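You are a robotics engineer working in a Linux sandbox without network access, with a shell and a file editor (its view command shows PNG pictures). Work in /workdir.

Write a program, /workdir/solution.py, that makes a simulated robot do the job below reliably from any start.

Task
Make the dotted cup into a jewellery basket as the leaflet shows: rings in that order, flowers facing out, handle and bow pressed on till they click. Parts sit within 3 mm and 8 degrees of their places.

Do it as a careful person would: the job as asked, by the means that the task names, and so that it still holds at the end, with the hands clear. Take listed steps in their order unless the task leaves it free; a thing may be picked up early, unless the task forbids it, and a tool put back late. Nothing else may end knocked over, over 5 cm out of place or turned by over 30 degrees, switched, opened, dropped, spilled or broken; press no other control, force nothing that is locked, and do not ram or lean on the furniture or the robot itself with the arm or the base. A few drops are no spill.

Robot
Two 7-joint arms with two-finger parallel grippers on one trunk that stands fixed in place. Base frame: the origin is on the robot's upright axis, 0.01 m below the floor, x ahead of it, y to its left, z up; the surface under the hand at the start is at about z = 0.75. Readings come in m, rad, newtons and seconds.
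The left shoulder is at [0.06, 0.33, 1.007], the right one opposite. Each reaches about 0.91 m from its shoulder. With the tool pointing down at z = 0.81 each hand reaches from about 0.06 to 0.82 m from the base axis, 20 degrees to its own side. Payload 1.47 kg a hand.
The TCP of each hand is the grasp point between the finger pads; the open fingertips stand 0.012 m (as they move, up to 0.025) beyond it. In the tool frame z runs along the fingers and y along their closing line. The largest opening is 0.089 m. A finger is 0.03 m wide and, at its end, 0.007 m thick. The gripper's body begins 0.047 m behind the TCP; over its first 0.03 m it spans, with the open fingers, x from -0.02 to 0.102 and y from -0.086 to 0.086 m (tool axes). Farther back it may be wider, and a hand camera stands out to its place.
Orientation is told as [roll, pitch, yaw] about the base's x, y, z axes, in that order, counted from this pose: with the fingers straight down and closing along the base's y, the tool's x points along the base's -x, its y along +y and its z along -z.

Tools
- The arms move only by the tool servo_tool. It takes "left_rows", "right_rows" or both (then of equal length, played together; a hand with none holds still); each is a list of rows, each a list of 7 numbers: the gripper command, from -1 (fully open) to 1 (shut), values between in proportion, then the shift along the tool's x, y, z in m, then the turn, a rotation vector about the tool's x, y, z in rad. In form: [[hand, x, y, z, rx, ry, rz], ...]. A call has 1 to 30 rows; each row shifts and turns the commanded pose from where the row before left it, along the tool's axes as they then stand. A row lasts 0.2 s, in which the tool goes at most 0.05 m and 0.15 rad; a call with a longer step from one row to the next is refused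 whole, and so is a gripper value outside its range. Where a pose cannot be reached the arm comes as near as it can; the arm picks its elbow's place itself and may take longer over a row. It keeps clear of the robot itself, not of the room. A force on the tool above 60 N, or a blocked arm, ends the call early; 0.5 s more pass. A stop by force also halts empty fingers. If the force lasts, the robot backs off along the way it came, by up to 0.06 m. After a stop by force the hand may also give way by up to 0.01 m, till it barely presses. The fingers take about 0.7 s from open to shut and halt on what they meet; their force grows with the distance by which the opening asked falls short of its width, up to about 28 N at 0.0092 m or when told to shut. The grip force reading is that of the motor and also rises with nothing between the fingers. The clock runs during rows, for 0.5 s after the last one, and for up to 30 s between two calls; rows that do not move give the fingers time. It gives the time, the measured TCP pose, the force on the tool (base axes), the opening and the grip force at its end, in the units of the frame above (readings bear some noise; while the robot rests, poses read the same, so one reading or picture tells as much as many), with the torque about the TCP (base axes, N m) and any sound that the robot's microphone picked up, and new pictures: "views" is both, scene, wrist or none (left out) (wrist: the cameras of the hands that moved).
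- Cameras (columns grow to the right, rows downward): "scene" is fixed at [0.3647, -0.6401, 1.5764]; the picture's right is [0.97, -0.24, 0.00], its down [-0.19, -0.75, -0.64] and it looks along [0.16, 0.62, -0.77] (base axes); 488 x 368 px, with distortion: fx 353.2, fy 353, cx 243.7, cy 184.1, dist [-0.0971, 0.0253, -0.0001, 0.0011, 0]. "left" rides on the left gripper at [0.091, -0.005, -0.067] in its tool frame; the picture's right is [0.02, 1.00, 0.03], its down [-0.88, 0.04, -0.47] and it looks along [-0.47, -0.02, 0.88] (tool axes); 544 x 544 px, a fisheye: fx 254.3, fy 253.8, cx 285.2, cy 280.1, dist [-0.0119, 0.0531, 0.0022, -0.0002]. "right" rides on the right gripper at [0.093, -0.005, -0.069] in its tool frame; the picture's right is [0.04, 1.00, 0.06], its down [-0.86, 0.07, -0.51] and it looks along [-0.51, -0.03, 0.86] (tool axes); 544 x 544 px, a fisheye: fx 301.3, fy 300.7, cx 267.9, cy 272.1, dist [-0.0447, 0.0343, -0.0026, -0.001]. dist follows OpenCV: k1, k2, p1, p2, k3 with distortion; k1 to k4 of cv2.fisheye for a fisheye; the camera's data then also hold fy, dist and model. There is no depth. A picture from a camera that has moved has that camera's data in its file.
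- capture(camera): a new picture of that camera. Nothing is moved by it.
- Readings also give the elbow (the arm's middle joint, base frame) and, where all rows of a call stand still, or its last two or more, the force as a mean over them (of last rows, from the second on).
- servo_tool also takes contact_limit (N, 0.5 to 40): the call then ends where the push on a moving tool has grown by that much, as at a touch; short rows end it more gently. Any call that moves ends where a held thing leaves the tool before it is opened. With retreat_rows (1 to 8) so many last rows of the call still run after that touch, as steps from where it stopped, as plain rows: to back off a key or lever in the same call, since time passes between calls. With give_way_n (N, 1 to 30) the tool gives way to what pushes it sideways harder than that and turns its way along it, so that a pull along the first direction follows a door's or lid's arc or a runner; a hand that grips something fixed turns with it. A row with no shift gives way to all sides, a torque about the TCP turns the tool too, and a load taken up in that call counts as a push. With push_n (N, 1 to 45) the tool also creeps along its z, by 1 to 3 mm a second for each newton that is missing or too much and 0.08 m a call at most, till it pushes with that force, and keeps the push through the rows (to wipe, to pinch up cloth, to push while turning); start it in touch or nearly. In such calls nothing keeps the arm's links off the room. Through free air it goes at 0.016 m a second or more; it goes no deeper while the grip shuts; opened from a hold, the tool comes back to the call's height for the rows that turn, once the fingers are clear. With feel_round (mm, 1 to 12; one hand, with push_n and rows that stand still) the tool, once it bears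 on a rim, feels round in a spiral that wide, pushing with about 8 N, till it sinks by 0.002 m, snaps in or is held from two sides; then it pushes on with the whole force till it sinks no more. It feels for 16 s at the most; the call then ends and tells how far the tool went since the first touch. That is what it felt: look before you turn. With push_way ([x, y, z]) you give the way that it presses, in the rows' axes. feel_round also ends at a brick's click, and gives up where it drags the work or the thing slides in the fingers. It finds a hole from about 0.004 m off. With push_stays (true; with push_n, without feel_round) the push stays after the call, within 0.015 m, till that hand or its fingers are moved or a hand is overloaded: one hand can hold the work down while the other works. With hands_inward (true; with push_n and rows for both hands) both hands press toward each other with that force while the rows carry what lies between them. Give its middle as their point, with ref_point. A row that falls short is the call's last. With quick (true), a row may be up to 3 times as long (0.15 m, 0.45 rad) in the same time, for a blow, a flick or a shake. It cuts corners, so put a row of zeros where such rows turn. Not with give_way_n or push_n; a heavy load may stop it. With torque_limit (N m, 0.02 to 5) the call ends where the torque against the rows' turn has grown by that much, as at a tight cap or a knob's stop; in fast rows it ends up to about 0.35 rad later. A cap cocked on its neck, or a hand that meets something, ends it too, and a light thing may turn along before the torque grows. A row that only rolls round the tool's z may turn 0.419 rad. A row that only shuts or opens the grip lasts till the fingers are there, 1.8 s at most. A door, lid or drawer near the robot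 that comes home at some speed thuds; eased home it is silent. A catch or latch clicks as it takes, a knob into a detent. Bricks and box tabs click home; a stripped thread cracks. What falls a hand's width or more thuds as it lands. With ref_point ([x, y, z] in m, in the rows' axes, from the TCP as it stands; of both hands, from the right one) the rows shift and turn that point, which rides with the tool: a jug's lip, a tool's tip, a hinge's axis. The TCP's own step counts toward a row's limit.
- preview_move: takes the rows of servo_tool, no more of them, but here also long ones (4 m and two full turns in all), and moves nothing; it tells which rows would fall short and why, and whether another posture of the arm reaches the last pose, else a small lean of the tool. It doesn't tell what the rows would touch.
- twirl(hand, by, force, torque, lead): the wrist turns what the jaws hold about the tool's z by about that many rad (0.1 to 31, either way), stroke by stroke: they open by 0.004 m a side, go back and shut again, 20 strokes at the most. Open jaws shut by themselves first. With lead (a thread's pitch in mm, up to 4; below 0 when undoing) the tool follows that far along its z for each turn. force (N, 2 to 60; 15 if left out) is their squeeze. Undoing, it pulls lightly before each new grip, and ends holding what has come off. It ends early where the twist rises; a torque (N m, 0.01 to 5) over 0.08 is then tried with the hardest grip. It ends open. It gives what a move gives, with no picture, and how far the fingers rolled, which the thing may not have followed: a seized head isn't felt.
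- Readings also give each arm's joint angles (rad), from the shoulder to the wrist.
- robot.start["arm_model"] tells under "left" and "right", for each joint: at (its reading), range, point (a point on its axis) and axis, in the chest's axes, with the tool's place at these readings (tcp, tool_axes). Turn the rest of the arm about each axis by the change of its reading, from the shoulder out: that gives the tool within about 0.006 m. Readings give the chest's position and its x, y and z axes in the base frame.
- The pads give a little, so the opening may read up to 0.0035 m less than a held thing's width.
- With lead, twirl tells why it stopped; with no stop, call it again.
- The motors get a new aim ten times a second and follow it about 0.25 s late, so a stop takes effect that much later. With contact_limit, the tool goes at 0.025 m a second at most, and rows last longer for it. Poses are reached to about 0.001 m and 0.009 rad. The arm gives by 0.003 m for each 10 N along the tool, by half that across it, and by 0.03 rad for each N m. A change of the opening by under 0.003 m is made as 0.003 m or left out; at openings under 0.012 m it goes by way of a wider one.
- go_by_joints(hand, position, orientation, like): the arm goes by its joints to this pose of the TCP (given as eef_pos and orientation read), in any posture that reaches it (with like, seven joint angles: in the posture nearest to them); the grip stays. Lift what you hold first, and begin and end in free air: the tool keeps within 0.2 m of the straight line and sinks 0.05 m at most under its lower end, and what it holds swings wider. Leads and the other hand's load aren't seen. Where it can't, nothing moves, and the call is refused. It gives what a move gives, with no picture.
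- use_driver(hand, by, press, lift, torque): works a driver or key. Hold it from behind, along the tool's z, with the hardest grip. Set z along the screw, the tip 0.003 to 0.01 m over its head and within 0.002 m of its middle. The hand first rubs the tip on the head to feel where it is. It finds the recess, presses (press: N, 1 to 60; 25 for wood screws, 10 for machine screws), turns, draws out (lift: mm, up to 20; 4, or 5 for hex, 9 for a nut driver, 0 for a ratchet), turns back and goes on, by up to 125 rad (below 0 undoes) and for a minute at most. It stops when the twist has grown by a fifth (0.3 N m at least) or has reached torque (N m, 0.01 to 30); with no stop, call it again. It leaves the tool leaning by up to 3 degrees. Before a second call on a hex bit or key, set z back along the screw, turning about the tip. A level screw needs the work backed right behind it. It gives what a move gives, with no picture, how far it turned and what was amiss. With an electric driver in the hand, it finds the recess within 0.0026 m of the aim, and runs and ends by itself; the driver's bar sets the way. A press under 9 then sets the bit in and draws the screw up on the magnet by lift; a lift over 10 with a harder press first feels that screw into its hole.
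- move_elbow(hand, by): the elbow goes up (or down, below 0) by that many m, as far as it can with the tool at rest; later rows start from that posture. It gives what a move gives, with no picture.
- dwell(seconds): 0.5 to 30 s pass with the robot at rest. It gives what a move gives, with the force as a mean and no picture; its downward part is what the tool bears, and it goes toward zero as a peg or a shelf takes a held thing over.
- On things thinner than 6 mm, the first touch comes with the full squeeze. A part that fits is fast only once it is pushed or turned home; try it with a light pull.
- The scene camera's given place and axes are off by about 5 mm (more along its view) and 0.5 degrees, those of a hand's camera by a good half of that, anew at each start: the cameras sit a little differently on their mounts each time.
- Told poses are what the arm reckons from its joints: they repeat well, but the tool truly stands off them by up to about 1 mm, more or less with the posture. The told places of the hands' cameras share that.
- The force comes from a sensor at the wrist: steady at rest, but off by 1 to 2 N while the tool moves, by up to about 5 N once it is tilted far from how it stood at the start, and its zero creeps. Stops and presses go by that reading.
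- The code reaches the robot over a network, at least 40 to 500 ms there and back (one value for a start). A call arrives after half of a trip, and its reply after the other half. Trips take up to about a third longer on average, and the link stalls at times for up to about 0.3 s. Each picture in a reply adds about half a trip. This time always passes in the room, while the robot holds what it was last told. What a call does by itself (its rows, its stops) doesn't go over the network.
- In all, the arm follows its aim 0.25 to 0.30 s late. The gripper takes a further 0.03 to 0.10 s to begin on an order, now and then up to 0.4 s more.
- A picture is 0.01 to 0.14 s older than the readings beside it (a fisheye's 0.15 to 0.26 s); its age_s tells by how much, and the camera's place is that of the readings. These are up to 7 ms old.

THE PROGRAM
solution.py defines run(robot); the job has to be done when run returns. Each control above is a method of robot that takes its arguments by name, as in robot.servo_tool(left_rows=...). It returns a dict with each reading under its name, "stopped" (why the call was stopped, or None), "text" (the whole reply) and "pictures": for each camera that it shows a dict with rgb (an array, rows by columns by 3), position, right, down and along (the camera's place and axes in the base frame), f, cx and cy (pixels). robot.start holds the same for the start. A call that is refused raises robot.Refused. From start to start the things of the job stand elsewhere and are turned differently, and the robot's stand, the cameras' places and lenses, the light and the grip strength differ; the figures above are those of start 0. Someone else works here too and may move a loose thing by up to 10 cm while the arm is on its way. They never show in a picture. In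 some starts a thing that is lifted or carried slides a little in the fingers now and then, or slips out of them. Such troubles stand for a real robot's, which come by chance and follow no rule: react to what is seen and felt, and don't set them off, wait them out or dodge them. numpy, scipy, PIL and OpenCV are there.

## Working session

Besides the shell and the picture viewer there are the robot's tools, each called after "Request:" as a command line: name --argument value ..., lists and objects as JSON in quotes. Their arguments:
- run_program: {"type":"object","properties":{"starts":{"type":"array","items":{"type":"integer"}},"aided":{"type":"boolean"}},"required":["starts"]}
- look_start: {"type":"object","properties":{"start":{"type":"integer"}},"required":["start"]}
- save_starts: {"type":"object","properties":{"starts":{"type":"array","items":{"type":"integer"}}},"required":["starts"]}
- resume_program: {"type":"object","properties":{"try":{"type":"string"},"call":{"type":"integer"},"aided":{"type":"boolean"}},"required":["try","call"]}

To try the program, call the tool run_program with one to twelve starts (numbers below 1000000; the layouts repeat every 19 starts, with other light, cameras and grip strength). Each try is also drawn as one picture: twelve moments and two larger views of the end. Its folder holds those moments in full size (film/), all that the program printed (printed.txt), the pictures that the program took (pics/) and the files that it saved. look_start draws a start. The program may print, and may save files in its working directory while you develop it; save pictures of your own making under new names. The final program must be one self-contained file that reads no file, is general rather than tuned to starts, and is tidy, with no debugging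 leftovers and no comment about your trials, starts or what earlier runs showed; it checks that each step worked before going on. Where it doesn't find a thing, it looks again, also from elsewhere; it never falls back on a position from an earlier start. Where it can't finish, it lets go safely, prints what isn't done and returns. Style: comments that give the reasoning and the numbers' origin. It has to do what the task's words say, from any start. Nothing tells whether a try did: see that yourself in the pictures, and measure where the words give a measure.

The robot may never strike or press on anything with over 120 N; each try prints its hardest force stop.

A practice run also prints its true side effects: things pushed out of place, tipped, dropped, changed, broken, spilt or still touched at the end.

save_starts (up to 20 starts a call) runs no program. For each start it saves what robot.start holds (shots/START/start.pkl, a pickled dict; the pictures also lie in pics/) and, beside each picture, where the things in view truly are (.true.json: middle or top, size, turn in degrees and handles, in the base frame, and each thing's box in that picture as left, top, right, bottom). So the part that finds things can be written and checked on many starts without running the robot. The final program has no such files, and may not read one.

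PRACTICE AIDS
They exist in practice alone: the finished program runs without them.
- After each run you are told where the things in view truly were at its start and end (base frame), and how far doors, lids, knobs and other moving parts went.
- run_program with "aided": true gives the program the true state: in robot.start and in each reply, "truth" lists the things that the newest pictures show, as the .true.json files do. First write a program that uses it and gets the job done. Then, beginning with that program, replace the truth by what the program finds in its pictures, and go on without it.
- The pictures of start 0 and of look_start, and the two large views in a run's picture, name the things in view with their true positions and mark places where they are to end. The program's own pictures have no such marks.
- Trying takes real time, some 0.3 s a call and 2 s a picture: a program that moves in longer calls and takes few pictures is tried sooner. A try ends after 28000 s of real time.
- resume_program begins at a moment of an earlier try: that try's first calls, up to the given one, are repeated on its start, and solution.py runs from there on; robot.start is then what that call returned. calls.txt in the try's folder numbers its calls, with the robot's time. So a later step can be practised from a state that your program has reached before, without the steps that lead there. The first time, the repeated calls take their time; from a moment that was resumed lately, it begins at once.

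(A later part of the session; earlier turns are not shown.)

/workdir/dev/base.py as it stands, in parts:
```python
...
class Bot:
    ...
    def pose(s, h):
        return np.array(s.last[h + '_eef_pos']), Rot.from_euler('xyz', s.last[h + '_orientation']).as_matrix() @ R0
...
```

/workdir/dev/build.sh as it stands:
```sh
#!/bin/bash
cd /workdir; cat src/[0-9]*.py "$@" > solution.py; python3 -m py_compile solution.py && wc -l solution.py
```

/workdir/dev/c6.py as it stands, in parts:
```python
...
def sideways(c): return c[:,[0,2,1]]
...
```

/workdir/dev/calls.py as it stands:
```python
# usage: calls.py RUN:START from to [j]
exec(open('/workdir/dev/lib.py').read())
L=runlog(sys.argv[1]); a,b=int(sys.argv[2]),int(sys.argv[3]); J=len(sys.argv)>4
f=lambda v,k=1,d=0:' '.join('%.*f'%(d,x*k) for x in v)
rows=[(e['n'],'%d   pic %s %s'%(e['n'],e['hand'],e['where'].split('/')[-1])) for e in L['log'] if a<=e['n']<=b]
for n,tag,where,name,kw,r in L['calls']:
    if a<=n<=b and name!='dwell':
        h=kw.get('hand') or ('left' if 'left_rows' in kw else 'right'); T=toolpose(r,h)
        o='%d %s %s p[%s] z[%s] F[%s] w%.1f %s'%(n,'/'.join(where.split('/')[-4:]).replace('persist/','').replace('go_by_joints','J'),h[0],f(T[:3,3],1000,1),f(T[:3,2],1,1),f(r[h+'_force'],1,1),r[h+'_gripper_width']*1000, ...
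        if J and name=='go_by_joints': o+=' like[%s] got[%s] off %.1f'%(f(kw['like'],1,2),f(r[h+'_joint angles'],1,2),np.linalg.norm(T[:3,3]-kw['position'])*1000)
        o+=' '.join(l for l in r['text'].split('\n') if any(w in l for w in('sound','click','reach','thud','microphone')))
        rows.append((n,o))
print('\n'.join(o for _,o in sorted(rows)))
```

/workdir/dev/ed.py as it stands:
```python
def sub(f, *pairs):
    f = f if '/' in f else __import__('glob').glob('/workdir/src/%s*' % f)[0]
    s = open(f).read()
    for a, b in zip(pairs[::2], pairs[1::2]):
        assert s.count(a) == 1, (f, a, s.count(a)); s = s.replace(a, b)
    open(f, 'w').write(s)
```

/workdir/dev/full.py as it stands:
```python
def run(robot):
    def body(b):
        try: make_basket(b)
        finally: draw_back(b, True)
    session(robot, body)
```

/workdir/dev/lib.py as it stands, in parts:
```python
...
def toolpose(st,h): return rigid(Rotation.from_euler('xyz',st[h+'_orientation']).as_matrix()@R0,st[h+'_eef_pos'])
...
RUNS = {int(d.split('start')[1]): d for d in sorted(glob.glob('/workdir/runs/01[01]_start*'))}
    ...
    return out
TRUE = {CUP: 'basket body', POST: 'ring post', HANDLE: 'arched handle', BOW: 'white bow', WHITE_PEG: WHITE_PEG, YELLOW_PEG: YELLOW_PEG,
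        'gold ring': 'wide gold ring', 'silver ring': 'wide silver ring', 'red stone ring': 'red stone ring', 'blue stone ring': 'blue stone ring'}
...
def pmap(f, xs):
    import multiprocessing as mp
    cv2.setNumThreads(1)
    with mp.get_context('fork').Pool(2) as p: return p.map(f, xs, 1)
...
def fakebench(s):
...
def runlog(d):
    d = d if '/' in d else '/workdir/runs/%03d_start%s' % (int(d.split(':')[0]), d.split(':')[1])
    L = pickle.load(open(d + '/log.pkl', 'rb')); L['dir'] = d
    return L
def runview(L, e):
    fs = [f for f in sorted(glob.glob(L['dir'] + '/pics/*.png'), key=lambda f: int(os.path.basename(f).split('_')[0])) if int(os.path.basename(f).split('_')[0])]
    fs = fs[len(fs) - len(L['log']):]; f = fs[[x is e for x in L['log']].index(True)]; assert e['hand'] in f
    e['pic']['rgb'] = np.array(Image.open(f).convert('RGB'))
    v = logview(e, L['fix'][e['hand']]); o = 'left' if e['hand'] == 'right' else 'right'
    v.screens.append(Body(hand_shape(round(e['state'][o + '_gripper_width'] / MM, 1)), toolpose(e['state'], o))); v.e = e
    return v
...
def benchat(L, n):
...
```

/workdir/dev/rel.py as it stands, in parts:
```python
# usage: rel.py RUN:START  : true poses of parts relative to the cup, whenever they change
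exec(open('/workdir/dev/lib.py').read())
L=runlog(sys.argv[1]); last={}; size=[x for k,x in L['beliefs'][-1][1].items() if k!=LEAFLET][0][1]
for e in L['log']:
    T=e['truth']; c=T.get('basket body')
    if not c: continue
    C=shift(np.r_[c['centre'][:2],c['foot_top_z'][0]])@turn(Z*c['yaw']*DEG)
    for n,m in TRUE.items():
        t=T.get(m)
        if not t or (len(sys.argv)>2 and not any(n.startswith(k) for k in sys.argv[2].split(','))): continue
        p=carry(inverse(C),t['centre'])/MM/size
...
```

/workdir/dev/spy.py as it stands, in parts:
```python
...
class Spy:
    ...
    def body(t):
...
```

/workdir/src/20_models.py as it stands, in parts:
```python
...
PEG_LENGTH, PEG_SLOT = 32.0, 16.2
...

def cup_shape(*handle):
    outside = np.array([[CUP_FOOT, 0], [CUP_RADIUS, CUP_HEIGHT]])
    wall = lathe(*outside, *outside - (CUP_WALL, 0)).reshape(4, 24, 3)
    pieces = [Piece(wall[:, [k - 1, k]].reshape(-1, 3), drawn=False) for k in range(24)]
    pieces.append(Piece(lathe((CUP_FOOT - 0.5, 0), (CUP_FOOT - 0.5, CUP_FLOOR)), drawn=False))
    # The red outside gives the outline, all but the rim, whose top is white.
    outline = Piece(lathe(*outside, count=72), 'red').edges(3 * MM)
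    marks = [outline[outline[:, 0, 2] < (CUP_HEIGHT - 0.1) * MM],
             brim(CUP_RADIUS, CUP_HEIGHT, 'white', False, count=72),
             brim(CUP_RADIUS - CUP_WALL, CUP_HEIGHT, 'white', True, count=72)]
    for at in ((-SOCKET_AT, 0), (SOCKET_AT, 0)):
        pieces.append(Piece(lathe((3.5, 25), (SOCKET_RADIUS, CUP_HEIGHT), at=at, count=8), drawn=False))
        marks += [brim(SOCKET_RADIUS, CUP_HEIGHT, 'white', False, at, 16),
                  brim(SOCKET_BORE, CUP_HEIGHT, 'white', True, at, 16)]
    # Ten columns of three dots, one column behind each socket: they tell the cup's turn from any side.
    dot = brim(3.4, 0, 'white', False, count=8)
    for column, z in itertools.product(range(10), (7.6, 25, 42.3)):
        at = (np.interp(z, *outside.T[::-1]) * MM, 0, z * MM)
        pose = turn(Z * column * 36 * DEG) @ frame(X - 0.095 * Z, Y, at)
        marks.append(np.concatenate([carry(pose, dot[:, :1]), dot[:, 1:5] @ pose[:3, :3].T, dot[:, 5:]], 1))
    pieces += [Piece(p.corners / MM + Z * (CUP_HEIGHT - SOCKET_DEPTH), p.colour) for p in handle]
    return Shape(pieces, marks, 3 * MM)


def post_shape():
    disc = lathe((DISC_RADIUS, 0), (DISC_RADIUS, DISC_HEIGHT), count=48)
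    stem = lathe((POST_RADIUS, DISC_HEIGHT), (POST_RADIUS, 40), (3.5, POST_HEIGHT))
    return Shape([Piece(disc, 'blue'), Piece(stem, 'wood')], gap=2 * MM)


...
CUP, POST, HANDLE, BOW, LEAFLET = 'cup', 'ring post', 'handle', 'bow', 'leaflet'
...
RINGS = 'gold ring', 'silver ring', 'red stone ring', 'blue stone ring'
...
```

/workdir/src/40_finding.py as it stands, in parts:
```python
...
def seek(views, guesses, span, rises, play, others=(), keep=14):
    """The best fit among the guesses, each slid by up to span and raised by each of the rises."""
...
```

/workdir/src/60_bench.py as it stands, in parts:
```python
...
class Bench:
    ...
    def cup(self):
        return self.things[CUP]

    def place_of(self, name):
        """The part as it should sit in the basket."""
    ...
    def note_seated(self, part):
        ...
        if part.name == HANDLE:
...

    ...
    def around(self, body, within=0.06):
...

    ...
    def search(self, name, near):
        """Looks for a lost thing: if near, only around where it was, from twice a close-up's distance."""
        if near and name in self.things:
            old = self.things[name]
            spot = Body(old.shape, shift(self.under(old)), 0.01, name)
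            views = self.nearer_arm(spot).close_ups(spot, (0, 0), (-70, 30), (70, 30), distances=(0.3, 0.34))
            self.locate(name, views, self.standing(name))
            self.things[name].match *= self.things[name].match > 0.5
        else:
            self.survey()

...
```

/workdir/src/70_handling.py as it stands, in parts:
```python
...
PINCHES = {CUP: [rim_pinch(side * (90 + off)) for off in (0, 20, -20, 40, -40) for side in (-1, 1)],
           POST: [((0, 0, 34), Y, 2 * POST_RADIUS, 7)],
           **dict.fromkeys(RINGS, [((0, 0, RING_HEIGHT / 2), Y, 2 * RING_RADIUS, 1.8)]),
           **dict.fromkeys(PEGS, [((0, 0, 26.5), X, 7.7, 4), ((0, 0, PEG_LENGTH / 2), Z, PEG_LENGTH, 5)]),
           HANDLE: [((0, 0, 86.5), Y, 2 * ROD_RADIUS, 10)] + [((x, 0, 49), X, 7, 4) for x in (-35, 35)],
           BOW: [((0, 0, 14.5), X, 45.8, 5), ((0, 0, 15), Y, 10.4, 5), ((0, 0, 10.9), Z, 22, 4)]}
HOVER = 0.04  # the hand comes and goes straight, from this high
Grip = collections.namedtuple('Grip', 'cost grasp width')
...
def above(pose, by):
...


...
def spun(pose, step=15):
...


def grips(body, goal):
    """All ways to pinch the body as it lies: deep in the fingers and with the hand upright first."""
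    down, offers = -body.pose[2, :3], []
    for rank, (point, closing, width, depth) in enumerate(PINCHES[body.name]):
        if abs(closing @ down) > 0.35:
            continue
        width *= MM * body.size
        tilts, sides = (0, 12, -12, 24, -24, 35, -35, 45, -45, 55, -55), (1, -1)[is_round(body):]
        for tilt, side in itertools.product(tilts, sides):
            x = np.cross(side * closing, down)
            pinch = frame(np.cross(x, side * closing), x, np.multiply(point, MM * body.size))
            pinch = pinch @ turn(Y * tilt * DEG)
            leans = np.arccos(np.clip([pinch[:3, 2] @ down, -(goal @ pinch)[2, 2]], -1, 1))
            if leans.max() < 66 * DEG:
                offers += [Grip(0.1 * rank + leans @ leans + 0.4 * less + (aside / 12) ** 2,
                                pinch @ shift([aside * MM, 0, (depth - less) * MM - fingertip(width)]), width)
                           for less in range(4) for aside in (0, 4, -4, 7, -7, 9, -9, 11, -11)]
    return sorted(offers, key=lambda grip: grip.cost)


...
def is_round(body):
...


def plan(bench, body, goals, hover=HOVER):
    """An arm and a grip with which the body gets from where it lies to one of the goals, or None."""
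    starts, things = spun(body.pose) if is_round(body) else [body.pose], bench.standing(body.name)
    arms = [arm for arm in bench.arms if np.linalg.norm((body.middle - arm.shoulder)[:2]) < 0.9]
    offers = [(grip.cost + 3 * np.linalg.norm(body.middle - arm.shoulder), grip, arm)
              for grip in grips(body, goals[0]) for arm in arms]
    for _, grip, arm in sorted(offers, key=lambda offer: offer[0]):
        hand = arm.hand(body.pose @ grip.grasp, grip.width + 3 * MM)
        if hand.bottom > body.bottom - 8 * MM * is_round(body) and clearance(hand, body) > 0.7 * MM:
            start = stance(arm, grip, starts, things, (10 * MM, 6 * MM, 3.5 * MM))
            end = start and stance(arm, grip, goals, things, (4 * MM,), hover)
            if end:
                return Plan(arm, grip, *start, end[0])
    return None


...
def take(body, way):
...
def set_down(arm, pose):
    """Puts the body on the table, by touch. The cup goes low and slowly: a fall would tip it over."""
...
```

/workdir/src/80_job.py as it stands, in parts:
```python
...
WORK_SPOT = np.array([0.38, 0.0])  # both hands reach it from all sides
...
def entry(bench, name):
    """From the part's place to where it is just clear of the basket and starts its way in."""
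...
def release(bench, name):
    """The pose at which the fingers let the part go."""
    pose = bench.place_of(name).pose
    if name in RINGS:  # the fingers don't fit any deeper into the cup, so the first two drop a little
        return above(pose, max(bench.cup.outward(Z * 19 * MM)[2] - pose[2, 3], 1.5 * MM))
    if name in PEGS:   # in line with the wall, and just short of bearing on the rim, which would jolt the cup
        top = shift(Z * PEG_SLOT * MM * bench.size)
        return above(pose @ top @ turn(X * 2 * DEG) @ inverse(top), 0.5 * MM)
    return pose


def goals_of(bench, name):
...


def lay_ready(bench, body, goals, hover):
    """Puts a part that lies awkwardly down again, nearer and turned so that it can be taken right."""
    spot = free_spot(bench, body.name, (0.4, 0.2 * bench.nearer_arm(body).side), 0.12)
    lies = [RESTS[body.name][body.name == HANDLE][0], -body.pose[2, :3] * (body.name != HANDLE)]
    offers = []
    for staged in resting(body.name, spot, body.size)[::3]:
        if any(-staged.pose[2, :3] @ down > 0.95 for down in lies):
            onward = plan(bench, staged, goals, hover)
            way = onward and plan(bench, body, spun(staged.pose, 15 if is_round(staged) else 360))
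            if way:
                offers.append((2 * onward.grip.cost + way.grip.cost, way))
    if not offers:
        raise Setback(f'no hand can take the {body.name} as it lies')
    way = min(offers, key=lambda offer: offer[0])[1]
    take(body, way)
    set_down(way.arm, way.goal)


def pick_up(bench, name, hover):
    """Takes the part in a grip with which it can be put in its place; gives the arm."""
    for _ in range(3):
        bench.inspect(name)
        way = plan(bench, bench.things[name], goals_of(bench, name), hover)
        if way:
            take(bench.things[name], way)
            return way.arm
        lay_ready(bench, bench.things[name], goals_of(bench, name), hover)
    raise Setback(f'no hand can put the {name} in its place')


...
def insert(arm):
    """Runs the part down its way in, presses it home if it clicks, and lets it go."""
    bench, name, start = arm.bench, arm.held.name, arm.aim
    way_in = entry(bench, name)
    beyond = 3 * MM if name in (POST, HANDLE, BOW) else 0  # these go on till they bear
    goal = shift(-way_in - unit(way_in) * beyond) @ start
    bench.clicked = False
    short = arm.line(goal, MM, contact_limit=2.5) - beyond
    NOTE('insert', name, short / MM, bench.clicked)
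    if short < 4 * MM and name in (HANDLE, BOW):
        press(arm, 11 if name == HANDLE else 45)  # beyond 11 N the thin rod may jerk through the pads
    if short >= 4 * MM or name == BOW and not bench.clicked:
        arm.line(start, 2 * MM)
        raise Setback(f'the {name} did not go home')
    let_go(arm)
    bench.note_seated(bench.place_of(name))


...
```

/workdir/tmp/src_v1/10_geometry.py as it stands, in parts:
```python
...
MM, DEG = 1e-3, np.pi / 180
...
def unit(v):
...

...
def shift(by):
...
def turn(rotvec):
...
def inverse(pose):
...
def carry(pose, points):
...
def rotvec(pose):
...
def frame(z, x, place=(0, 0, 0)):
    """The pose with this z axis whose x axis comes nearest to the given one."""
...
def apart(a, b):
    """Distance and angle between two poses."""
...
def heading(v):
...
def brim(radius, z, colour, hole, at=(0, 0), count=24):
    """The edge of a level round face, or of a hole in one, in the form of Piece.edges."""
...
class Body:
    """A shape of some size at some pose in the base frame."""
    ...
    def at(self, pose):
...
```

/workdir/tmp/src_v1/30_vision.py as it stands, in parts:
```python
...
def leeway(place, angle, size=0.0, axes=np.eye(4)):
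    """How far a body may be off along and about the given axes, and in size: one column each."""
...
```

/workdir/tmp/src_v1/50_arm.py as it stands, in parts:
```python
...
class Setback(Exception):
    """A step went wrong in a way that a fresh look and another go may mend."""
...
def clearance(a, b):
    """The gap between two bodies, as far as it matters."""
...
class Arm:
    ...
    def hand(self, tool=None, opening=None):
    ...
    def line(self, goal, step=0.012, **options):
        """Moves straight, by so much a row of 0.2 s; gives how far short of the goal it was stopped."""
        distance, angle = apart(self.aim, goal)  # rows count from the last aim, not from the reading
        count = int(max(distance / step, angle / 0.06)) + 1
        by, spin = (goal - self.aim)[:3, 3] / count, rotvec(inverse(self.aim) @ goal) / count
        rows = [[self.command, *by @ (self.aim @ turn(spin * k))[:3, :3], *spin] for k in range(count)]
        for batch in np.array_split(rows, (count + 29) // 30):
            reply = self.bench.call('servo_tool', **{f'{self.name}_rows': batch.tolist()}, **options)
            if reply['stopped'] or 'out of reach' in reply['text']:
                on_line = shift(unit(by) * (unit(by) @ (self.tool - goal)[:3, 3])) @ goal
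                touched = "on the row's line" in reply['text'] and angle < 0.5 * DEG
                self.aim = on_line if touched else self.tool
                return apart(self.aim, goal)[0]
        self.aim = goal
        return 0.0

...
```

```bash
cd /workdir && python3 - <<'E'
exec(open('dev/ed.py').read())
sub('70', "[((0, 0, 26.5), X, 7.7, 4), ((0, 0, PEG_LENGTH / 2), Z, PEG_LENGTH, 5)]),", "[((0, 0, 27.5), X, 7.7, 4)]),",
"""           BOW: [((0, 0, 14.5), X, 45.8, 5), ((0, 0, 15), Y, 10.4, 5), ((0, 0, 10.9), Z, 22, 4)]}
""", """           BOW: [((0, 0, 14.5), X, 45.8, 5), ((0, 0, 15), Y, 10.4, 5)]}
# These will do only to shift a part that lies awkwardly.
ROUGH_PINCHES = {**dict.fromkeys(PEGS, [((0, 0, 16), Z, PEG_LENGTH, 5), ((0, 0, 19), X, 7.7, 3),
                                        ((0, 0, 6), X, 8.1, 3), ((0, 5.2, 14.2), X, 22.2, 3)]),
                 BOW: [((0, 0, 10.9), Z, 22, 4), ((-18.4, 0, 14.5), Z, 17, 4), ((18.4, 0, 14.5), Z, 17, 4)]}
""",
"def grips(body, goal):", "def grips(body, goal, rough):",
"""    for rank, (point, closing, width, depth) in enumerate(PINCHES[body.name]):""",
"""    pinches = PINCHES[body.name] + ROUGH_PINCHES.get(body.name, []) * rough
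    for rank, (point, closing, width, depth) in enumerate(pinches):""",
"def plan(bench, body, goals, hover=HOVER):", """def closes_freely(arm, body, grip):
    \"\"\"Whether the fingers meet nothing of the body but the pinch, even if they are a little off.\"\"\"
    tools = [body.pose @ grip.grasp @ shift([aside * MM, 0, MM]) for aside in (-1, 1)]
    return all(clearance(arm.hand(tool, grip.width + 2 * MM), body) > 0.2 * MM for tool in tools)


def plan(bench, body, goals, hover=HOVER, rough=False):""",
"grips(body, goals[0])", "grips(body, goals[0], rough)",
"""        hand = arm.hand(body.pose @ grip.grasp, grip.width + 3 * MM)
        if hand.bottom > body.bottom - 8 * MM * is_round(body) and clearance(hand, body) > 0.7 * MM:""",
"""        if arm.hand(body.pose @ grip.grasp, grip.width).bottom > bench.table and closes_freely(arm, body, grip):""")
sub('80', "plan(bench, body, spun(staged.pose, 15 if is_round(staged) else 360))", "plan(bench, body, spun(staged.pose, 15 if is_round(staged) else 360), rough=True)",
"""    if not offers:
        raise Setback(f'no hand can take the {body.name} as it lies')
    way = min(offers, key=lambda offer: offer[0])[1]
    take(body, way)
    set_down(way.arm, way.goal)
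""", """    if not offers:
        raise Setback(f'no hand can take the {body.name} as it lies')
    return min(offers, key=lambda offer: offer[0])[1]
""",
'''def lay_ready(bench, body, goals, hover):
    """Puts a part that lies awkwardly down again, nearer and turned so that it can be taken right."""''',
'''def plan_detour(bench, body, goals, hover):
    """A plan to lay a part that lies awkwardly down again, nearer and turned so that it can be taken right."""''',
"""        way = plan(bench, bench.things[name], goals_of(bench, name), hover)
        if way:
            take(bench.things[name], way)
            return way.arm
        lay_ready(bench, bench.things[name], goals_of(bench, name), hover)
""", """        part, goals = bench.things[name], goals_of(bench, name)
        direct = plan(bench, part, goals, hover)
        way = direct or plan_detour(bench, part, goals, hover)
        take(part, way)
        if direct:
            return way.arm
        set_down(way.arm, way.goal)
""")
E
cat > dev/p1.py <<'E'
exec(open('/workdir/dev/lib.py').read())
names=[n for n in (CUP,POST,*RINGS,*PEGS,HANDLE,BOW) if len(sys.argv)<2 or any(n.startswith(k) for k in sys.argv[1].split(','))]
import signal; signal.signal(signal.SIGALRM,lambda *a:1/0)
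def desc(w): return '%s %.1f %.0f'%(w.arm.name[0],w.grip.cost,w.grip.width/MM)
def one(s):
    b=fakebench(s); out='%2d '%s
    for n in (CUP,POST,*RINGS,*PEGS,HANDLE,BOW):
        t=time.process_time()
        if n==CUP:
            goals=[shift(np.r_[WORK_SPOT,b.table])@turn(-Z*90*DEG)]; hover=HOVER
        else:
            hover=entry(b,n)[2]+0.015; goals=goals_of(b,n)
        if n in names:
            signal.alarm(60)
            try:
                w=plan(b,b.things[n],goals,hover); d=desc(w) if w else 'D '+desc(plan_detour(b,b.things[n],goals,hover))
            except ZeroDivisionError: d='TIME'
            except Setback: d='NONE'
            signal.alarm(0)
            out+='%s:%s(%.0fs) '%(n[:3],d,time.process_time()-t)
        if n==CUP: b.cup.pose=goals[0]
        else: b.note_seated(b.place_of(n))
    print(out,flush=True)
pmap(one,sorted({s%19:s for s in RUNS}.values())[:int(os.environ.get('N',99))])
E
timeout 570 python3 dev/p1.py cup,ring,gold,whi,yel,han,bow
```

```text
 2 cup:r 0.0 5(0s) rin:l 0.1 14(0s) gol:l 0.0 22(0s) whi:r 1.6 8(0s) yel:r 1.6 8(0s) han:r 0.0 5(0s) bow:r 2.9 46(0s) 
 4 cup:r 0.0 5(0s) rin:l 0.0 15(0s) gol:l 0.0 24(0s) whi:r 1.4 8(0s) yel:r 1.6 8(0s) han:r 0.0 5(0s) bow:r 2.5 49(0s) 
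 1 cup:l 0.0 5(0s) rin:l 0.1 13(0s) gol:l 0.0 21(0s) whi:r 0.3 7(0s) yel:r 1.9 7(0s) han:r 0.0 4(0s) bow:D r 0.5 43(3s) 
 7 cup:l 0.0 5(0s) rin:l 0.0 14(0s) gol:l 0.0 22(0s) whi:r 0.3 7(0s) yel:r 1.9 7(0s) han:r 0.0 5(0s) bow:D r 0.6 16(5s) 
 6 cup:l 0.0 5(0s) rin:l 0.0 13(0s) gol:l 0.0 21(0s) whi:r 0.3 7(0s) yel:D r 0.4 30(4s) han:r 0.1 4(0s) bow:D r 0.4 43(3s) 
 9 cup:l 0.0 5(0s) rin:l 0.0 13(0s) gol:l 0.0 21(0s) whi:r 1.9 7(0s) yel:r 1.9 7(0s) han:r 0.0 4(0s) bow:r 3.3 43(0s) 
10 cup:l 0.0 5(0s) rin:l 0.4 14(0s) gol:l 0.0 23(0s) whi:r 1.7 8(0s) yel:D r 0.1 32(4s) han:r 0.0 5(0s) bow:r 2.9 46(0s) 
 8 cup:l 0.0 5(0s) rin:l 0.0 13(0s) gol:l 0.0 21(0s) whi:r 1.9 7(0s) yel:D r 0.6 7(7s) han:r 0.0 4(0s) bow:r 2.9 43(0s) 
12 cup:r 0.0 5(0s) rin:l 0.1 14(0s) gol:l 0.0 22(0s) whi:r 0.5 7(0s) yel:D r 0.1 31(5s) han:r 0.0 5(0s) bow:r 2.9 44(0s) 
11 cup:r 0.0 5(0s) rin:l 0.0 14(0s) gol:l 0.0 22(0s) whi:r 1.9 7(0s) yel:D r 0.1 31(4s) han:r 0.0 5(0s) bow:D r 0.2 21(5s) 
13 cup:l 0.0 5(0s) rin:l 0.0 15(0s) gol:l 0.0 23(0s) whi:r 0.3 8(0s) yel:D r 0.3 33(6s) han:r 0.0 5(0s) bow:r 2.9 48(0s) 
15 cup:r 0.0 5(0s) rin:r 0.4 14(0s) gol:r 0.0 23(0s) whi:r 1.6 8(0s) yel:r 1.0 8(0s) han:r 0.0 5(0s) bow:r 2.9 47(0s) 
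14 cup:r 0.1 5(0s) rin:l 0.0 13(0s) gol:l 0.0 21(0s) whi:r 0.3 7(0s) yel:r 1.9 7(0s) han:r 0.0 4(0s) bow:D r 0.7 16(5s) 
17 cup:l 0.0 5(0s) rin:l 0.0 15(0s) gol:l 0.0 24(0s) whi:r 1.6 8(0s) yel:r 1.6 8(0s) han:r 0.0 5(0s) bow:r 3.0 49(0s) 
18 cup:l 0.0 5(0s) rin:l 0.0 15(0s) gol:l 0.0 23(0s) whi:r 1.6 8(0s) yel:D r 0.1 33(5s) han:r 0.0 5(0s) bow:r 2.5 48(0s) 
16 cup:r 0.0 5(0s) rin:l 0.4 14(0s) gol:l 0.0 22(0s) whi:r 1.6 7(0s) yel:D r 0.1 31(5s) han:r 0.0 5(0s) bow:D r 0.2 21(3s) 
19 cup:l 0.0 5(0s) rin:l 0.0 13(0s) gol:l 0.0 22(0s) whi:r 1.9 7(0s) yel:r 0.3 7(0s) han:r 0.0 5(0s) bow:D r 0.2 21(3s) 
24 cup:l 0.0 5(0s) rin:l 0.1 14(0s) gol:l 0.0 22(0s) whi:r 0.3 8(0s) yel:D r 1.0 32(13s) han:r 0.0 5(0s) bow:r 2.9 46(0s) 
22 cup:r 0.0 5(0s) rin:r 0.4 15(0s) gol:l 0.1 24(0s) whi:r 0.1 8(0s) yel:D r 0.7 9(6s) han:r 0.0 5(0s) bow:D r 1.4 23(17s) 
```

```bash
cd /workdir && cat > dev/d3.py <<'E'
exec(open('/workdir/dev/lib.py').read())
src=open('/workdir/src/20_models.py').read(); src=src[src.index('def cup_shape'):src.index('def post_shape')]
cases=[]
for r in ('18:3','18:10'):
    L=runlog(r); es=[e for e in L['log'] if e['where'].endswith('align') and e['tag']!=BOW]
    for k in range(0,len(es),4):
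        b=benchat(L,es[k+1]['n']+1); t=es[k+1]['truth']['basket body']
        b.cup.pose=frame(Z,carry(turn(Z*t['yaw']*DEG),X),b.cup.pose[:3,3])
        cases.append((b,[runview(L,e) for e in es[k:k+2]],t['yaw']))
    es=[e for e in L['log'] if 'gauge' in e['where']]; b=benchat(L,es[-1]['n']+2)
    for e in es: cases.append((b,[runview(L,e)],e['truth']['basket body']['yaw']))
for rad,rows in ((3.4,'()'),(3.4,'(7.6, 25, 42.3)'),(3.2,'(7.6, 25, 42.3)'),(3.6,'(7.6, 25, 42.3)'),(3.4,'(25, 42.3)'),(3.4,'(25,)'),(3.4,'(25.3,)'),(3.4,'(42.3,)'),(3.4,'(42.6,)')):
    exec(src.replace('brim(3.4','brim(%s'%rad).replace('(7.6, 25, 42.3)',rows)); S=cup_shape(); R=[]
    for b,views,yaw in cases:
        cup=Body(S,b.cup.pose,b.size,CUP)
        f=seek(views,[cup.at(cup.pose @ turn(Z * angle * DEG)) for angle in range(-12, 13, 4)],8*MM,[0],leeway((1.5 * MM, 1.5 * MM, 0.5 * MM), (0, 0, 2 * DEG)),b.around(cup),keep=3)
        R.append((len(views),f.match,heading(f.pose[:3,0])/DEG-yaw))
    R=np.array(R); print(rad,rows,*['| m %.2f min %.2f yaw %.2f sd %.2f'%(r[:,1].mean(),r[:,1].min(),r[:,2].mean(),r[:,2].std()) for r in (R[R[:,0]==2],R[R[:,0]==1])])
E
python3 dev/d3.py
```

```text
3.4 () | m 0.67 min 0.49 yaw -0.08 sd 0.88 | m 0.74 min 0.65 yaw 0.16 sd 0.19
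3.4 (7.6, 25, 42.3) | m 0.67 min 0.50 yaw 0.16 sd 0.17 | m 0.75 min 0.69 yaw 0.20 sd 0.20
3.2 (7.6, 25, 42.3) | m 0.67 min 0.51 yaw 0.14 sd 0.18 | m 0.76 min 0.69 yaw 0.20 sd 0.19
3.6 (7.6, 25, 42.3) | m 0.67 min 0.49 yaw 0.17 sd 0.22 | m 0.75 min 0.68 yaw 0.18 sd 0.22
3.4 (25, 42.3) | m 0.67 min 0.49 yaw 0.15 sd 0.17 | m 0.75 min 0.69 yaw 0.20 sd 0.19
3.4 (25,) | m 0.67 min 0.50 yaw 0.21 sd 0.30 | m 0.75 min 0.67 yaw 0.17 sd 0.21
3.4 (25.3,) | m 0.68 min 0.49 yaw 0.19 sd 0.20 | m 0.75 min 0.67 yaw 0.19 sd 0.18
3.4 (42.3,) | m 0.67 min 0.48 yaw 0.14 sd 0.22 | m 0.75 min 0.67 yaw 0.18 sd 0.19
3.4 (42.6,) | m 0.67 min 0.47 yaw 0.22 sd 0.17 | m 0.75 min 0.67 yaw 0.18 sd 0.18
```

```bash
cd /workdir && sed -i "s/brim(3.4, 0, 'white'/brim(3.3, 0, 'white'/" src/20_models.py && sed -i "s/self.things\[name\].match > 0.5$/self.things[name].match > 0.45/" src/60_bench.py && python3 dev/calls.py 18:10 245 257; python3 dev/rel.py 18:3 ring,cup | sed -n 5,12p; python3 dev/calls.py 18:3 226 238
```

```text
245 install/align/line l p[392.8 -3.5 845.2] z[-0.4 0.1 -0.9] F[0.3 0.0 0.1] w14.0 
247   pic left align
248   pic right align
249 install/align/line l p[392.5 -3.6 845.3] z[-0.4 0.1 -0.9] F[0.3 0.2 0.3] w14.0 
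250 install/insert/line l p[389.2 -2.4 816.3] z[-0.4 0.1 -0.9] F[-0.1 0.0 0.1] w14.0 
251 install/insert/line l p[387.2 -1.5 793.7] z[-0.4 0.1 -0.9] F[0.3 0.4 0.8] w14.0 stopped in row 24 (left hand): the force on the tool changed by as much as was asked; the commanded pose now lies on the row's line, as far along as the tool got
252 install/insert/let_go/jaws l p[387.2 -1.5 793.7] z[-0.4 0.1 -0.9] F[0.3 0.3 0.3] w20.7 
253 install/insert/let_go/line l p[387.1 -1.6 809.6] z[-0.4 0.1 -0.9] F[0.0 0.1 0.1] w20.7 
254 insert/let_go/rise/line l p[387.3 -1.4 850.0] z[-0.4 0.1 -0.9] F[0.4 -0.1 0.4] w20.7 
255 install/open_up/jaws l p[387.2 -1.4 849.8] z[-0.4 0.1 -0.9] F[0.1 0.0 0.2] w88.8 
257   pic left install
129 close_up cup [380.   1. 761. -89.   0.]
249 align ring pos [ 0.   0.  93.9  3.   0. ]
253 align ring pos [-0.8  6.6 80.8  3.   0. ]
263 install ring pos [-0.9  0.  29.1  3.   0. ]
315 install cup [380.   2. 761. -88.   0.]
315 install ring pos [-0.9  1.  29.1  3.   0. ]
587 install cup [380.   2. 761. -87.   0.]
587 install ring pos [-0.9  0.  29.1  2.   0. ]
226 take_hold/go/travel/J r p[791.4 -52.3 831.9] z[0.2 0.3 -0.9] F[0.2 0.2 0.7] w88.9 
227 pick_up/take/take_hold/jaws r p[791.2 -52.0 831.2] z[0.2 0.3 -0.9] F[0.1 0.2 0.7] w24.6 
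229   pic right take_hold
230 pick_up/take/take_hold/line r p[791.2 -52.0 831.2] z[0.2 0.3 -0.9] F[0.1 0.1 0.8] w24.6 
231 pick_up/take/take_hold/line r p[791.0 -52.4 805.0] z[0.2 0.3 -0.9] F[0.0 0.2 0.9] w24.6 
233   pic right take_hold
234 pick_up/take/take_hold/line r p[791.1 -52.5 805.3] z[0.2 0.3 -0.9] F[0.1 0.3 0.9] w24.6 
235 pick_up/take/take_hold/line r p[791.2 -52.0 791.6] z[0.2 0.3 -0.9] F[0.2 0.2 1.0] w24.6 
236 pick_up/take/take_hold/jaws r p[791.2 -52.0 791.7] z[0.2 0.3 -0.9] F[0.2 0.2 1.1] w14.8 
237 install/pick_up/take/line r p[791.3 -51.5 807.4] z[0.2 0.3 -0.9] F[0.0 0.2 0.8] w14.8 
238 pick_up/take/rise/line r p[790.9 -51.9 830.9] z[0.2 0.3 -0.9] F[0.1 0.1 0.4] w14.8 
```

```bash
cd /workdir && cat > dev/aim.py <<'E'
exec(open('/workdir/dev/lib.py').read())
L=runlog(sys.argv[1]); a,b=int(sys.argv[2]),int(sys.argv[3])
for n,tag,where,name,kw,r in L['calls']:
    if a<=n<=b and name!='dwell':
        h=kw.get('hand') or ('left' if 'left_rows' in kw else 'right'); T=toolpose(r,h)
        aim=[x for x in L['beliefs'] if x[0]>=n][0][3]['arms'][h]['aim']
        rows=np.array(kw.get(h+'_rows',[[0]*7])).sum(0)
        print(n,where.split('/')[-2][:8],'tool-aim',np.round((T-aim)[:3,3]/MM,1),np.round(rotvec(T@inverse(aim))/DEG,1),'rows',np.round(T[:3,:3]@rows[1:4]/MM,1),np.round(r[h+'_joint angles'],2))
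E
python3 dev/aim.py 18:10 236 254
```

```text
236 rise tool-aim [-0.1 -0.5  0. ] [ 0.2  0.2 -0.1] rows [ 0.1 -0.1 19.2] [ 0.04  1.07 -0.05  0.84  0.38  0.96  2.22]
237 travel tool-aim [ 0.1 -0.7 -0. ] [-0.1 -0.1  0. ] rows [0. 0. 0.] [0.01 1.04 0.01 0.81 0.31 1.01 2.27]
238 travel tool-aim [0.  0.3 0.2] [ 0.1  0.1 -0.1] rows [0. 0. 0.] [0.36 0.72 0.   1.31 0.25 1.16 1.32]
239 travel tool-aim [-0.7 -0.  -0.1] [-0.1 -0.   0.1] rows [0. 0. 0.] [0.7  0.39 0.02 1.83 0.18 1.29 0.38]
240 travel tool-aim [-0.3  0.3 -0.1] [-0.2  0.2 -0. ] rows [0. 0. 0.] [-0.04 -0.4   0.01  2.65  0.84  1.13  2.08]
241 travel tool-aim [-0.3 -0.2 -0.8] [ 0.2 -0.  -0.1] rows [0. 0. 0.] [ 0.04 -0.08  0.01  2.75  1.67  0.96  2.11]
245 align tool-aim [ 0.5 -0.7  0.4] [ 0.2  0.  -0.1] rows [  7.    0.2 -14.8] [0.7  0.43 0.02 1.81 0.17 1.27 0.38]
249 align tool-aim [-0.1 -0.5  0.4] [ 0.  -0.3  0. ] rows [ 0.3 -0.3  0.1] [0.7  0.43 0.02 1.81 0.17 1.27 0.38]
250 insert tool-aim [ -3.4   0.7 -28.6] [ 0.  -0.3  0. ] rows [ -3.6  -0.1 -27.6] [0.7  0.46 0.02 1.85 0.17 1.2  0.37]
251 insert tool-aim [ 1.6  1.8 -0.2] [ 0.  -0.3  0. ] rows [ -3.5  -0.1 -26.6] [0.7  0.5  0.02 1.87 0.18 1.14 0.36]
252 let_go tool-aim [ 1.6  1.8 -0.2] [ 0.  -0.3  0. ] rows [0. 0. 0.] [0.7  0.5  0.02 1.87 0.18 1.14 0.36]
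253 let_go tool-aim [ 1.5  1.7 -0.3] [ 0.  -0.3  0. ] rows [-0.1 -0.  16. ] [0.69 0.47 0.02 1.86 0.17 1.18 0.37]
254 rise tool-aim [1.7 1.9 0.1] [ 0.  -0.3  0. ] rows [-0.2 -0.  40. ] [0.69 0.4  0.03 1.83 0.17 1.27 0.39]
```

```bash
cd /workdir && python3 - <<'E'
exec(open('dev/ed.py').read())
sub('50', """                on_line = shift(unit(by) * (unit(by) @ (self.tool - goal)[:3, 3])) @ goal
                touched = "on the row's line" in reply['text'] and angle < 0.5 * DEG
                self.aim = on_line if touched else self.tool
""", """                # After a touch the aim stays on the line, unless the hand has given way sideways.
                on_line = shift(unit(by) * (unit(by) @ (self.tool - goal)[:3, 3])) @ goal
                touched = "on the row's line" in reply['text'] and angle < 0.5 * DEG
                self.aim = on_line if touched and apart(on_line, self.tool)[0] < 1.2 * MM else self.tool
""")
sub('80', "    beyond = 3 * MM if name in (POST, HANDLE, BOW) else 0", "    beyond = 3 * MM if name in (HANDLE, BOW) else 0",
"""        return above(pose @ top @ turn(X * 2 * DEG) @ inverse(top), 0.5 * MM)
    return pose
""", """        return above(pose @ top @ turn(X * 2 * DEG) @ inverse(top), 0.5 * MM)
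    return above(pose, MM * (name == POST))
""")
E
dev/build.sh dev/spy.py dev/full.py
```

```text
1974 solution.py
```

Request:
run_program --starts '[190,191,192,193,194,195]' --aided true

```text
start 190: the program ran to its end; ended at 1228 s after 837 calls; force stops 0; side effects: none; picture: runs/020_start190/film.png
truly, at the start (base frame, m): basket body middle [0.631, 0.037, 0.774], turned -88.0 degrees; ring post middle [0.707, 0.161, 0.777], turned -99.0 degrees; wide gold ring middle [0.557, 0.164, 0.765], turned -87.0 degrees; blue stone ring middle [0.624, 0.166, 0.765], turned 124.0 degrees; red stone ring middle [0.622, 0.233, 0.765], turned 159.0 degrees; wide silver ring middle [0.555, 0.231, 0.765], turned 175.0 degrees; white flower peg middle [0.475, -0.36, 0.76], turned -165.0 degrees; yellow flower peg middle [0.549, -0.177, 0.765], turned -41.0 degrees; arched handle middle [0.627, -0.286, 0.801], turned -97.0 degrees; white bow middle [0.72, -0.32, 0.76], turned 27.0 degrees; trim board middle [0.596, -0.321, 0.762], turned -97.0 degrees; ring board middle [0.632, 0.233, 0.758], turned -89.0 degrees
truly, at the end (base frame, m): basket body middle [0.384, 0.001, 0.774], turned -86.0 degrees; ring post middle [0.384, 0.0, 0.777], turned -96.0 degrees; wide gold ring middle [0.384, 0.0, 0.761], turned -130.0 degrees; blue stone ring middle [0.383, 0.001, 0.767], turned 85.0 degrees; red stone ring middle [0.385, -0.001, 0.772], turned 117.0 degrees; wide silver ring middle [0.382, -0.001, 0.778], turned 134.0 degrees; white flower peg middle [0.345, -0.002, 0.798], turned -86.0 degrees; yellow flower peg middle [0.423, 0.004, 0.798], turned 96.0 degrees; arched handle middle [0.384, 0.001, 0.822], turned 94.0 degrees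; white bow middle [0.384, 0.001, 0.869], turned -86.0 degrees; ring board middle [0.632, 0.233, 0.758], turned -89.0 degrees; trim board middle [0.596, -0.321, 0.762], turned -97.0 degrees
Setback: the right hand gets no view of the blue stone ring.
Setback: the right hand gets no view of the blue stone ring.
Setback: the bow did not go home.
Setback: the bow did not go home.
1228.4 837 124

start 191: the program ran to its end; ended at 1552 s after 970 calls; force stops 0; side effects: none; picture: runs/020_start191/film.png
truly, at the start (base frame, m): basket body middle [0.668, 0.041, 0.756], turned -78.0 degrees; ring post middle [0.757, 0.155, 0.759], turned -100.0 degrees; wide gold ring middle [0.624, 0.274, 0.747], turned -115.0 degrees; blue stone ring middle [0.686, 0.252, 0.747], turned -91.0 degrees; red stone ring middle [0.602, 0.211, 0.747], turned -42.0 degrees; wide silver ring middle [0.664, 0.189, 0.747], turned 151.0 degrees; white flower peg middle [0.519, -0.257, 0.747], turned 39.0 degrees; yellow flower peg middle [0.586, -0.236, 0.742], turned -117.0 degrees; arched handle middle [0.693, -0.249, 0.782], turned -96.0 degrees; white bow middle [0.734, -0.153, 0.737], turned 147.0 degrees; trim board middle [0.664, -0.284, 0.745], turned -96.0 degrees; ring board middle [0.695, 0.249, 0.74], turned -109.0 degrees
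truly, at the end (base frame, m): basket body middle [0.379, 0.0, 0.756], turned -90.0 degrees; ring post middle [0.379, 0.0, 0.759], turned -56.0 degrees; blue stone ring middle [0.379, 0.001, 0.749], turned -147.0 degrees; red stone ring middle [0.379, 0.002, 0.755], turned -114.0 degrees; wide silver ring middle [0.378, -0.002, 0.76], turned 78.0 degrees; white flower peg middle [0.341, 0.0, 0.78], turned -90.0 degrees; yellow flower peg middle [0.417, 0.002, 0.78], turned 96.0 degrees; arched handle middle [0.379, 0.0, 0.803], turned 90.0 degrees; white bow middle [0.399, -0.2, 0.737], turned -179.0 degrees; trim board middle [0.664, -0.284, 0.745], turned -96.0 degrees
Setback: the bow did not go home.
Setback: the bow did not go home.
Setback: the bow did not go home.
Setback: the bow did not go home.
Setback: the bow did not go home.
Traceback (most recent call last):
  File "solution.py", line 1887, in persist
    return step(bench, *arguments)
  File "solution.py", line 1824, in install
    insert(arm)
    ~~~~~~^^^^^
  File "solution.py", line 1770, in insert
    raise Setback(f'the {name} did not go home')
<run_path>.Setback: the bow did not go home
1551.9 970 134

start 192: the program ran to its end; ended at 1110 s after 757 calls; force stops 0; side effects: none; picture: runs/020_start192/film.png
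truly, at the start (base frame, m): basket body middle [0.689, -0.093, 0.758], turned -87.0 degrees; ring post middle [0.755, 0.164, 0.762], turned 15.0 degrees; wide gold ring middle [0.703, 0.149, 0.749], turned -80.0 degrees; blue stone ring middle [0.634, 0.157, 0.749], turned -80.0 degrees; red stone ring middle [0.695, 0.079, 0.749], turned 132.0 degrees; wide silver ring middle [0.625, 0.088, 0.749], turned 138.0 degrees; white flower peg middle [0.512, -0.332, 0.743], turned 125.0 degrees; yellow flower peg middle [0.599, -0.365, 0.743], turned -126.0 degrees; arched handle middle [0.664, -0.267, 0.786], turned -112.0 degrees; white bow middle [0.671, -0.338, 0.743], turned 166.0 degrees; ring board middle [0.713, 0.148, 0.742], turned -97.0 degrees; trim board middle [0.624, -0.293, 0.746], turned -112.0 degrees
truly, at the end (base frame, m): basket body middle [0.38, 0.002, 0.758], turned -90.0 degrees; ring post middle [0.379, 0.002, 0.762], turned 90.0 degrees; blue stone ring middle [0.378, 0.002, 0.751], turned -126.0 degrees; red stone ring middle [0.379, 0.002, 0.757], turned 90.0 degrees; wide silver ring middle [0.379, 0.003, 0.763], turned 89.0 degrees; white flower peg middle [0.339, 0.003, 0.784], turned -91.0 degrees; yellow flower peg middle [0.42, 0.002, 0.784], turned 89.0 degrees; arched handle middle [0.38, 0.002, 0.808], turned 90.0 degrees; white bow middle [0.38, 0.002, 0.857], turned -89.0 degrees; trim board middle [0.624, -0.293, 0.746], turned -112.0 degrees
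Setback: the cup is not where it was.
1109.6 757 107

start 193: the program ran to its end; ended at 1374 s after 794 calls; force stops 0; side effects: none; picture: runs/020_start193/film.png
truly, at the start (base frame, m): basket body middle [0.717, -0.238, 0.761], turned -97.0 degrees; ring post middle [0.794, -0.046, 0.764], turned 109.0 degrees; wide gold ring middle [0.722, 0.056, 0.75], turned 70.0 degrees; blue stone ring middle [0.706, -0.016, 0.75], turned 86.0 degrees; red stone ring middle [0.65, 0.073, 0.75], turned 119.0 degrees; wide silver ring middle [0.633, 0.0, 0.75], turned 138.0 degrees; white flower peg middle [0.441, -0.481, 0.75], turned 130.0 degrees; yellow flower peg middle [0.606, -0.504, 0.745], turned 54.0 degrees; arched handle middle [0.631, -0.52, 0.79], turned -110.0 degrees; white bow middle [0.509, -0.561, 0.745], turned -99.0 degrees; trim board middle [0.588, -0.549, 0.748], turned -110.0 degrees
truly, at the end (base frame, m): basket body middle [0.38, -0.002, 0.761], turned -88.0 degrees; ring post middle [0.381, -0.003, 0.764], turned -74.0 degrees; wide gold ring middle [0.38, -0.005, 0.746], turned 169.0 degrees; blue stone ring middle [0.382, -0.002, 0.752], turned 133.0 degrees; red stone ring middle [0.379, -0.001, 0.759], turned 87.0 degrees; wide silver ring middle [0.38, -0.002, 0.765], turned -159.0 degrees; white flower peg middle [0.338, -0.002, 0.787], turned -89.0 degrees; yellow flower peg middle [0.423, -0.001, 0.787], turned 91.0 degrees; arched handle middle [0.38, -0.002, 0.814], turned 92.0 degrees; white bow middle [0.38, -0.002, 0.866], turned -88.0 degrees; trim board middle [0.589, -0.549, 0.748], turned -110.0 degrees
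1373.6 794 131

start 194: the program ran to its end; ended at 1107 s after 720 calls; force stops 0; side effects: none; picture: runs/020_start194/film.png
truly, at the start (base frame, m): basket body middle [0.712, -0.04, 0.776], turned -84.0 degrees; ring post middle [0.688, 0.332, 0.78], turned -58.0 degrees; wide gold ring middle [0.629, 0.25, 0.766], turned -105.0 degrees; blue stone ring middle [0.7, 0.22, 0.766], turned 91.0 degrees; red stone ring middle [0.599, 0.18, 0.766], turned -51.0 degrees; wide silver ring middle [0.668, 0.15, 0.766], turned 160.0 degrees; white flower peg middle [0.427, -0.299, 0.76], turned 2.0 degrees; yellow flower peg middle [0.581, -0.403, 0.76], turned -62.0 degrees; arched handle middle [0.62, -0.263, 0.806], turned -109.0 degrees; white bow middle [0.573, -0.24, 0.76], turned 27.0 degrees; trim board middle [0.578, -0.294, 0.763], turned -109.0 degrees; ring board middle [0.708, 0.215, 0.758], turned -114.0 degrees
truly, at the end (base frame, m): basket body middle [0.381, 0.001, 0.776], turned -89.0 degrees; ring post middle [0.381, 0.001, 0.78], turned -86.0 degrees; wide gold ring middle [0.381, 0.001, 0.762], turned -149.0 degrees; blue stone ring middle [0.38, 0.0, 0.768], turned 22.0 degrees; red stone ring middle [0.381, 0.0, 0.775], turned -77.0 degrees; wide silver ring middle [0.381, 0.001, 0.781], turned 133.0 degrees; white flower peg middle [0.337, 0.0, 0.804], turned -90.0 degrees; yellow flower peg middle [0.425, 0.001, 0.804], turned 89.0 degrees; arched handle middle [0.381, 0.001, 0.83], turned 91.0 degrees; white bow middle [0.381, 0.001, 0.883], turned -91.0 degrees; trim board middle [0.583, -0.294, 0.763], turned -110.0 degrees
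1107.4 720 98

start 195: the program ran to its end; ended at 1267 s after 823 calls; force stops 0; side effects: none; picture: runs/020_start195/film.png
truly, at the start (base frame, m): basket body middle [0.685, 0.124, 0.757], turned -96.0 degrees; ring post middle [0.812, 0.378, 0.76], turned 45.0 degrees; wide gold ring middle [0.692, 0.336, 0.747], turned 91.0 degrees; blue stone ring middle [0.627, 0.262, 0.747], turned 107.0 degrees; red stone ring middle [0.697, 0.267, 0.747], turned -19.0 degrees; wide silver ring middle [0.622, 0.331, 0.747], turned 176.0 degrees; white flower peg middle [0.513, -0.19, 0.747], turned 16.0 degrees; yellow flower peg middle [0.81, -0.132, 0.742], turned 49.0 degrees; arched handle middle [0.703, -0.161, 0.784], turned -103.0 degrees; white bow middle [0.627, -0.292, 0.742], turned 165.0 degrees; ring board middle [0.702, 0.337, 0.74], turned -86.0 degrees
truly, at the end (base frame, m): basket body middle [0.384, -0.001, 0.757], turned -87.0 degrees; ring post middle [0.385, -0.001, 0.76], turned -148.0 degrees; wide gold ring middle [0.383, 0.0, 0.743], turned 18.0 degrees; blue stone ring middle [0.384, 0.0, 0.749], turned 47.0 degrees; red stone ring middle [0.387, -0.001, 0.755], turned -83.0 degrees; wide silver ring middle [0.384, -0.001, 0.761], turned 152.0 degrees; white flower peg middle [0.344, -0.004, 0.782], turned -86.0 degrees; yellow flower peg middle [0.425, 0.0, 0.782], turned 92.0 degrees; arched handle middle [0.384, -0.001, 0.807], turned 93.0 degrees; white bow middle [0.384, -0.001, 0.856], turned -87.0 degrees
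Setback: the cup slipped out of the fingers.
Setback: the white flower peg slipped out of the fingers.
1267.3 823 135
```

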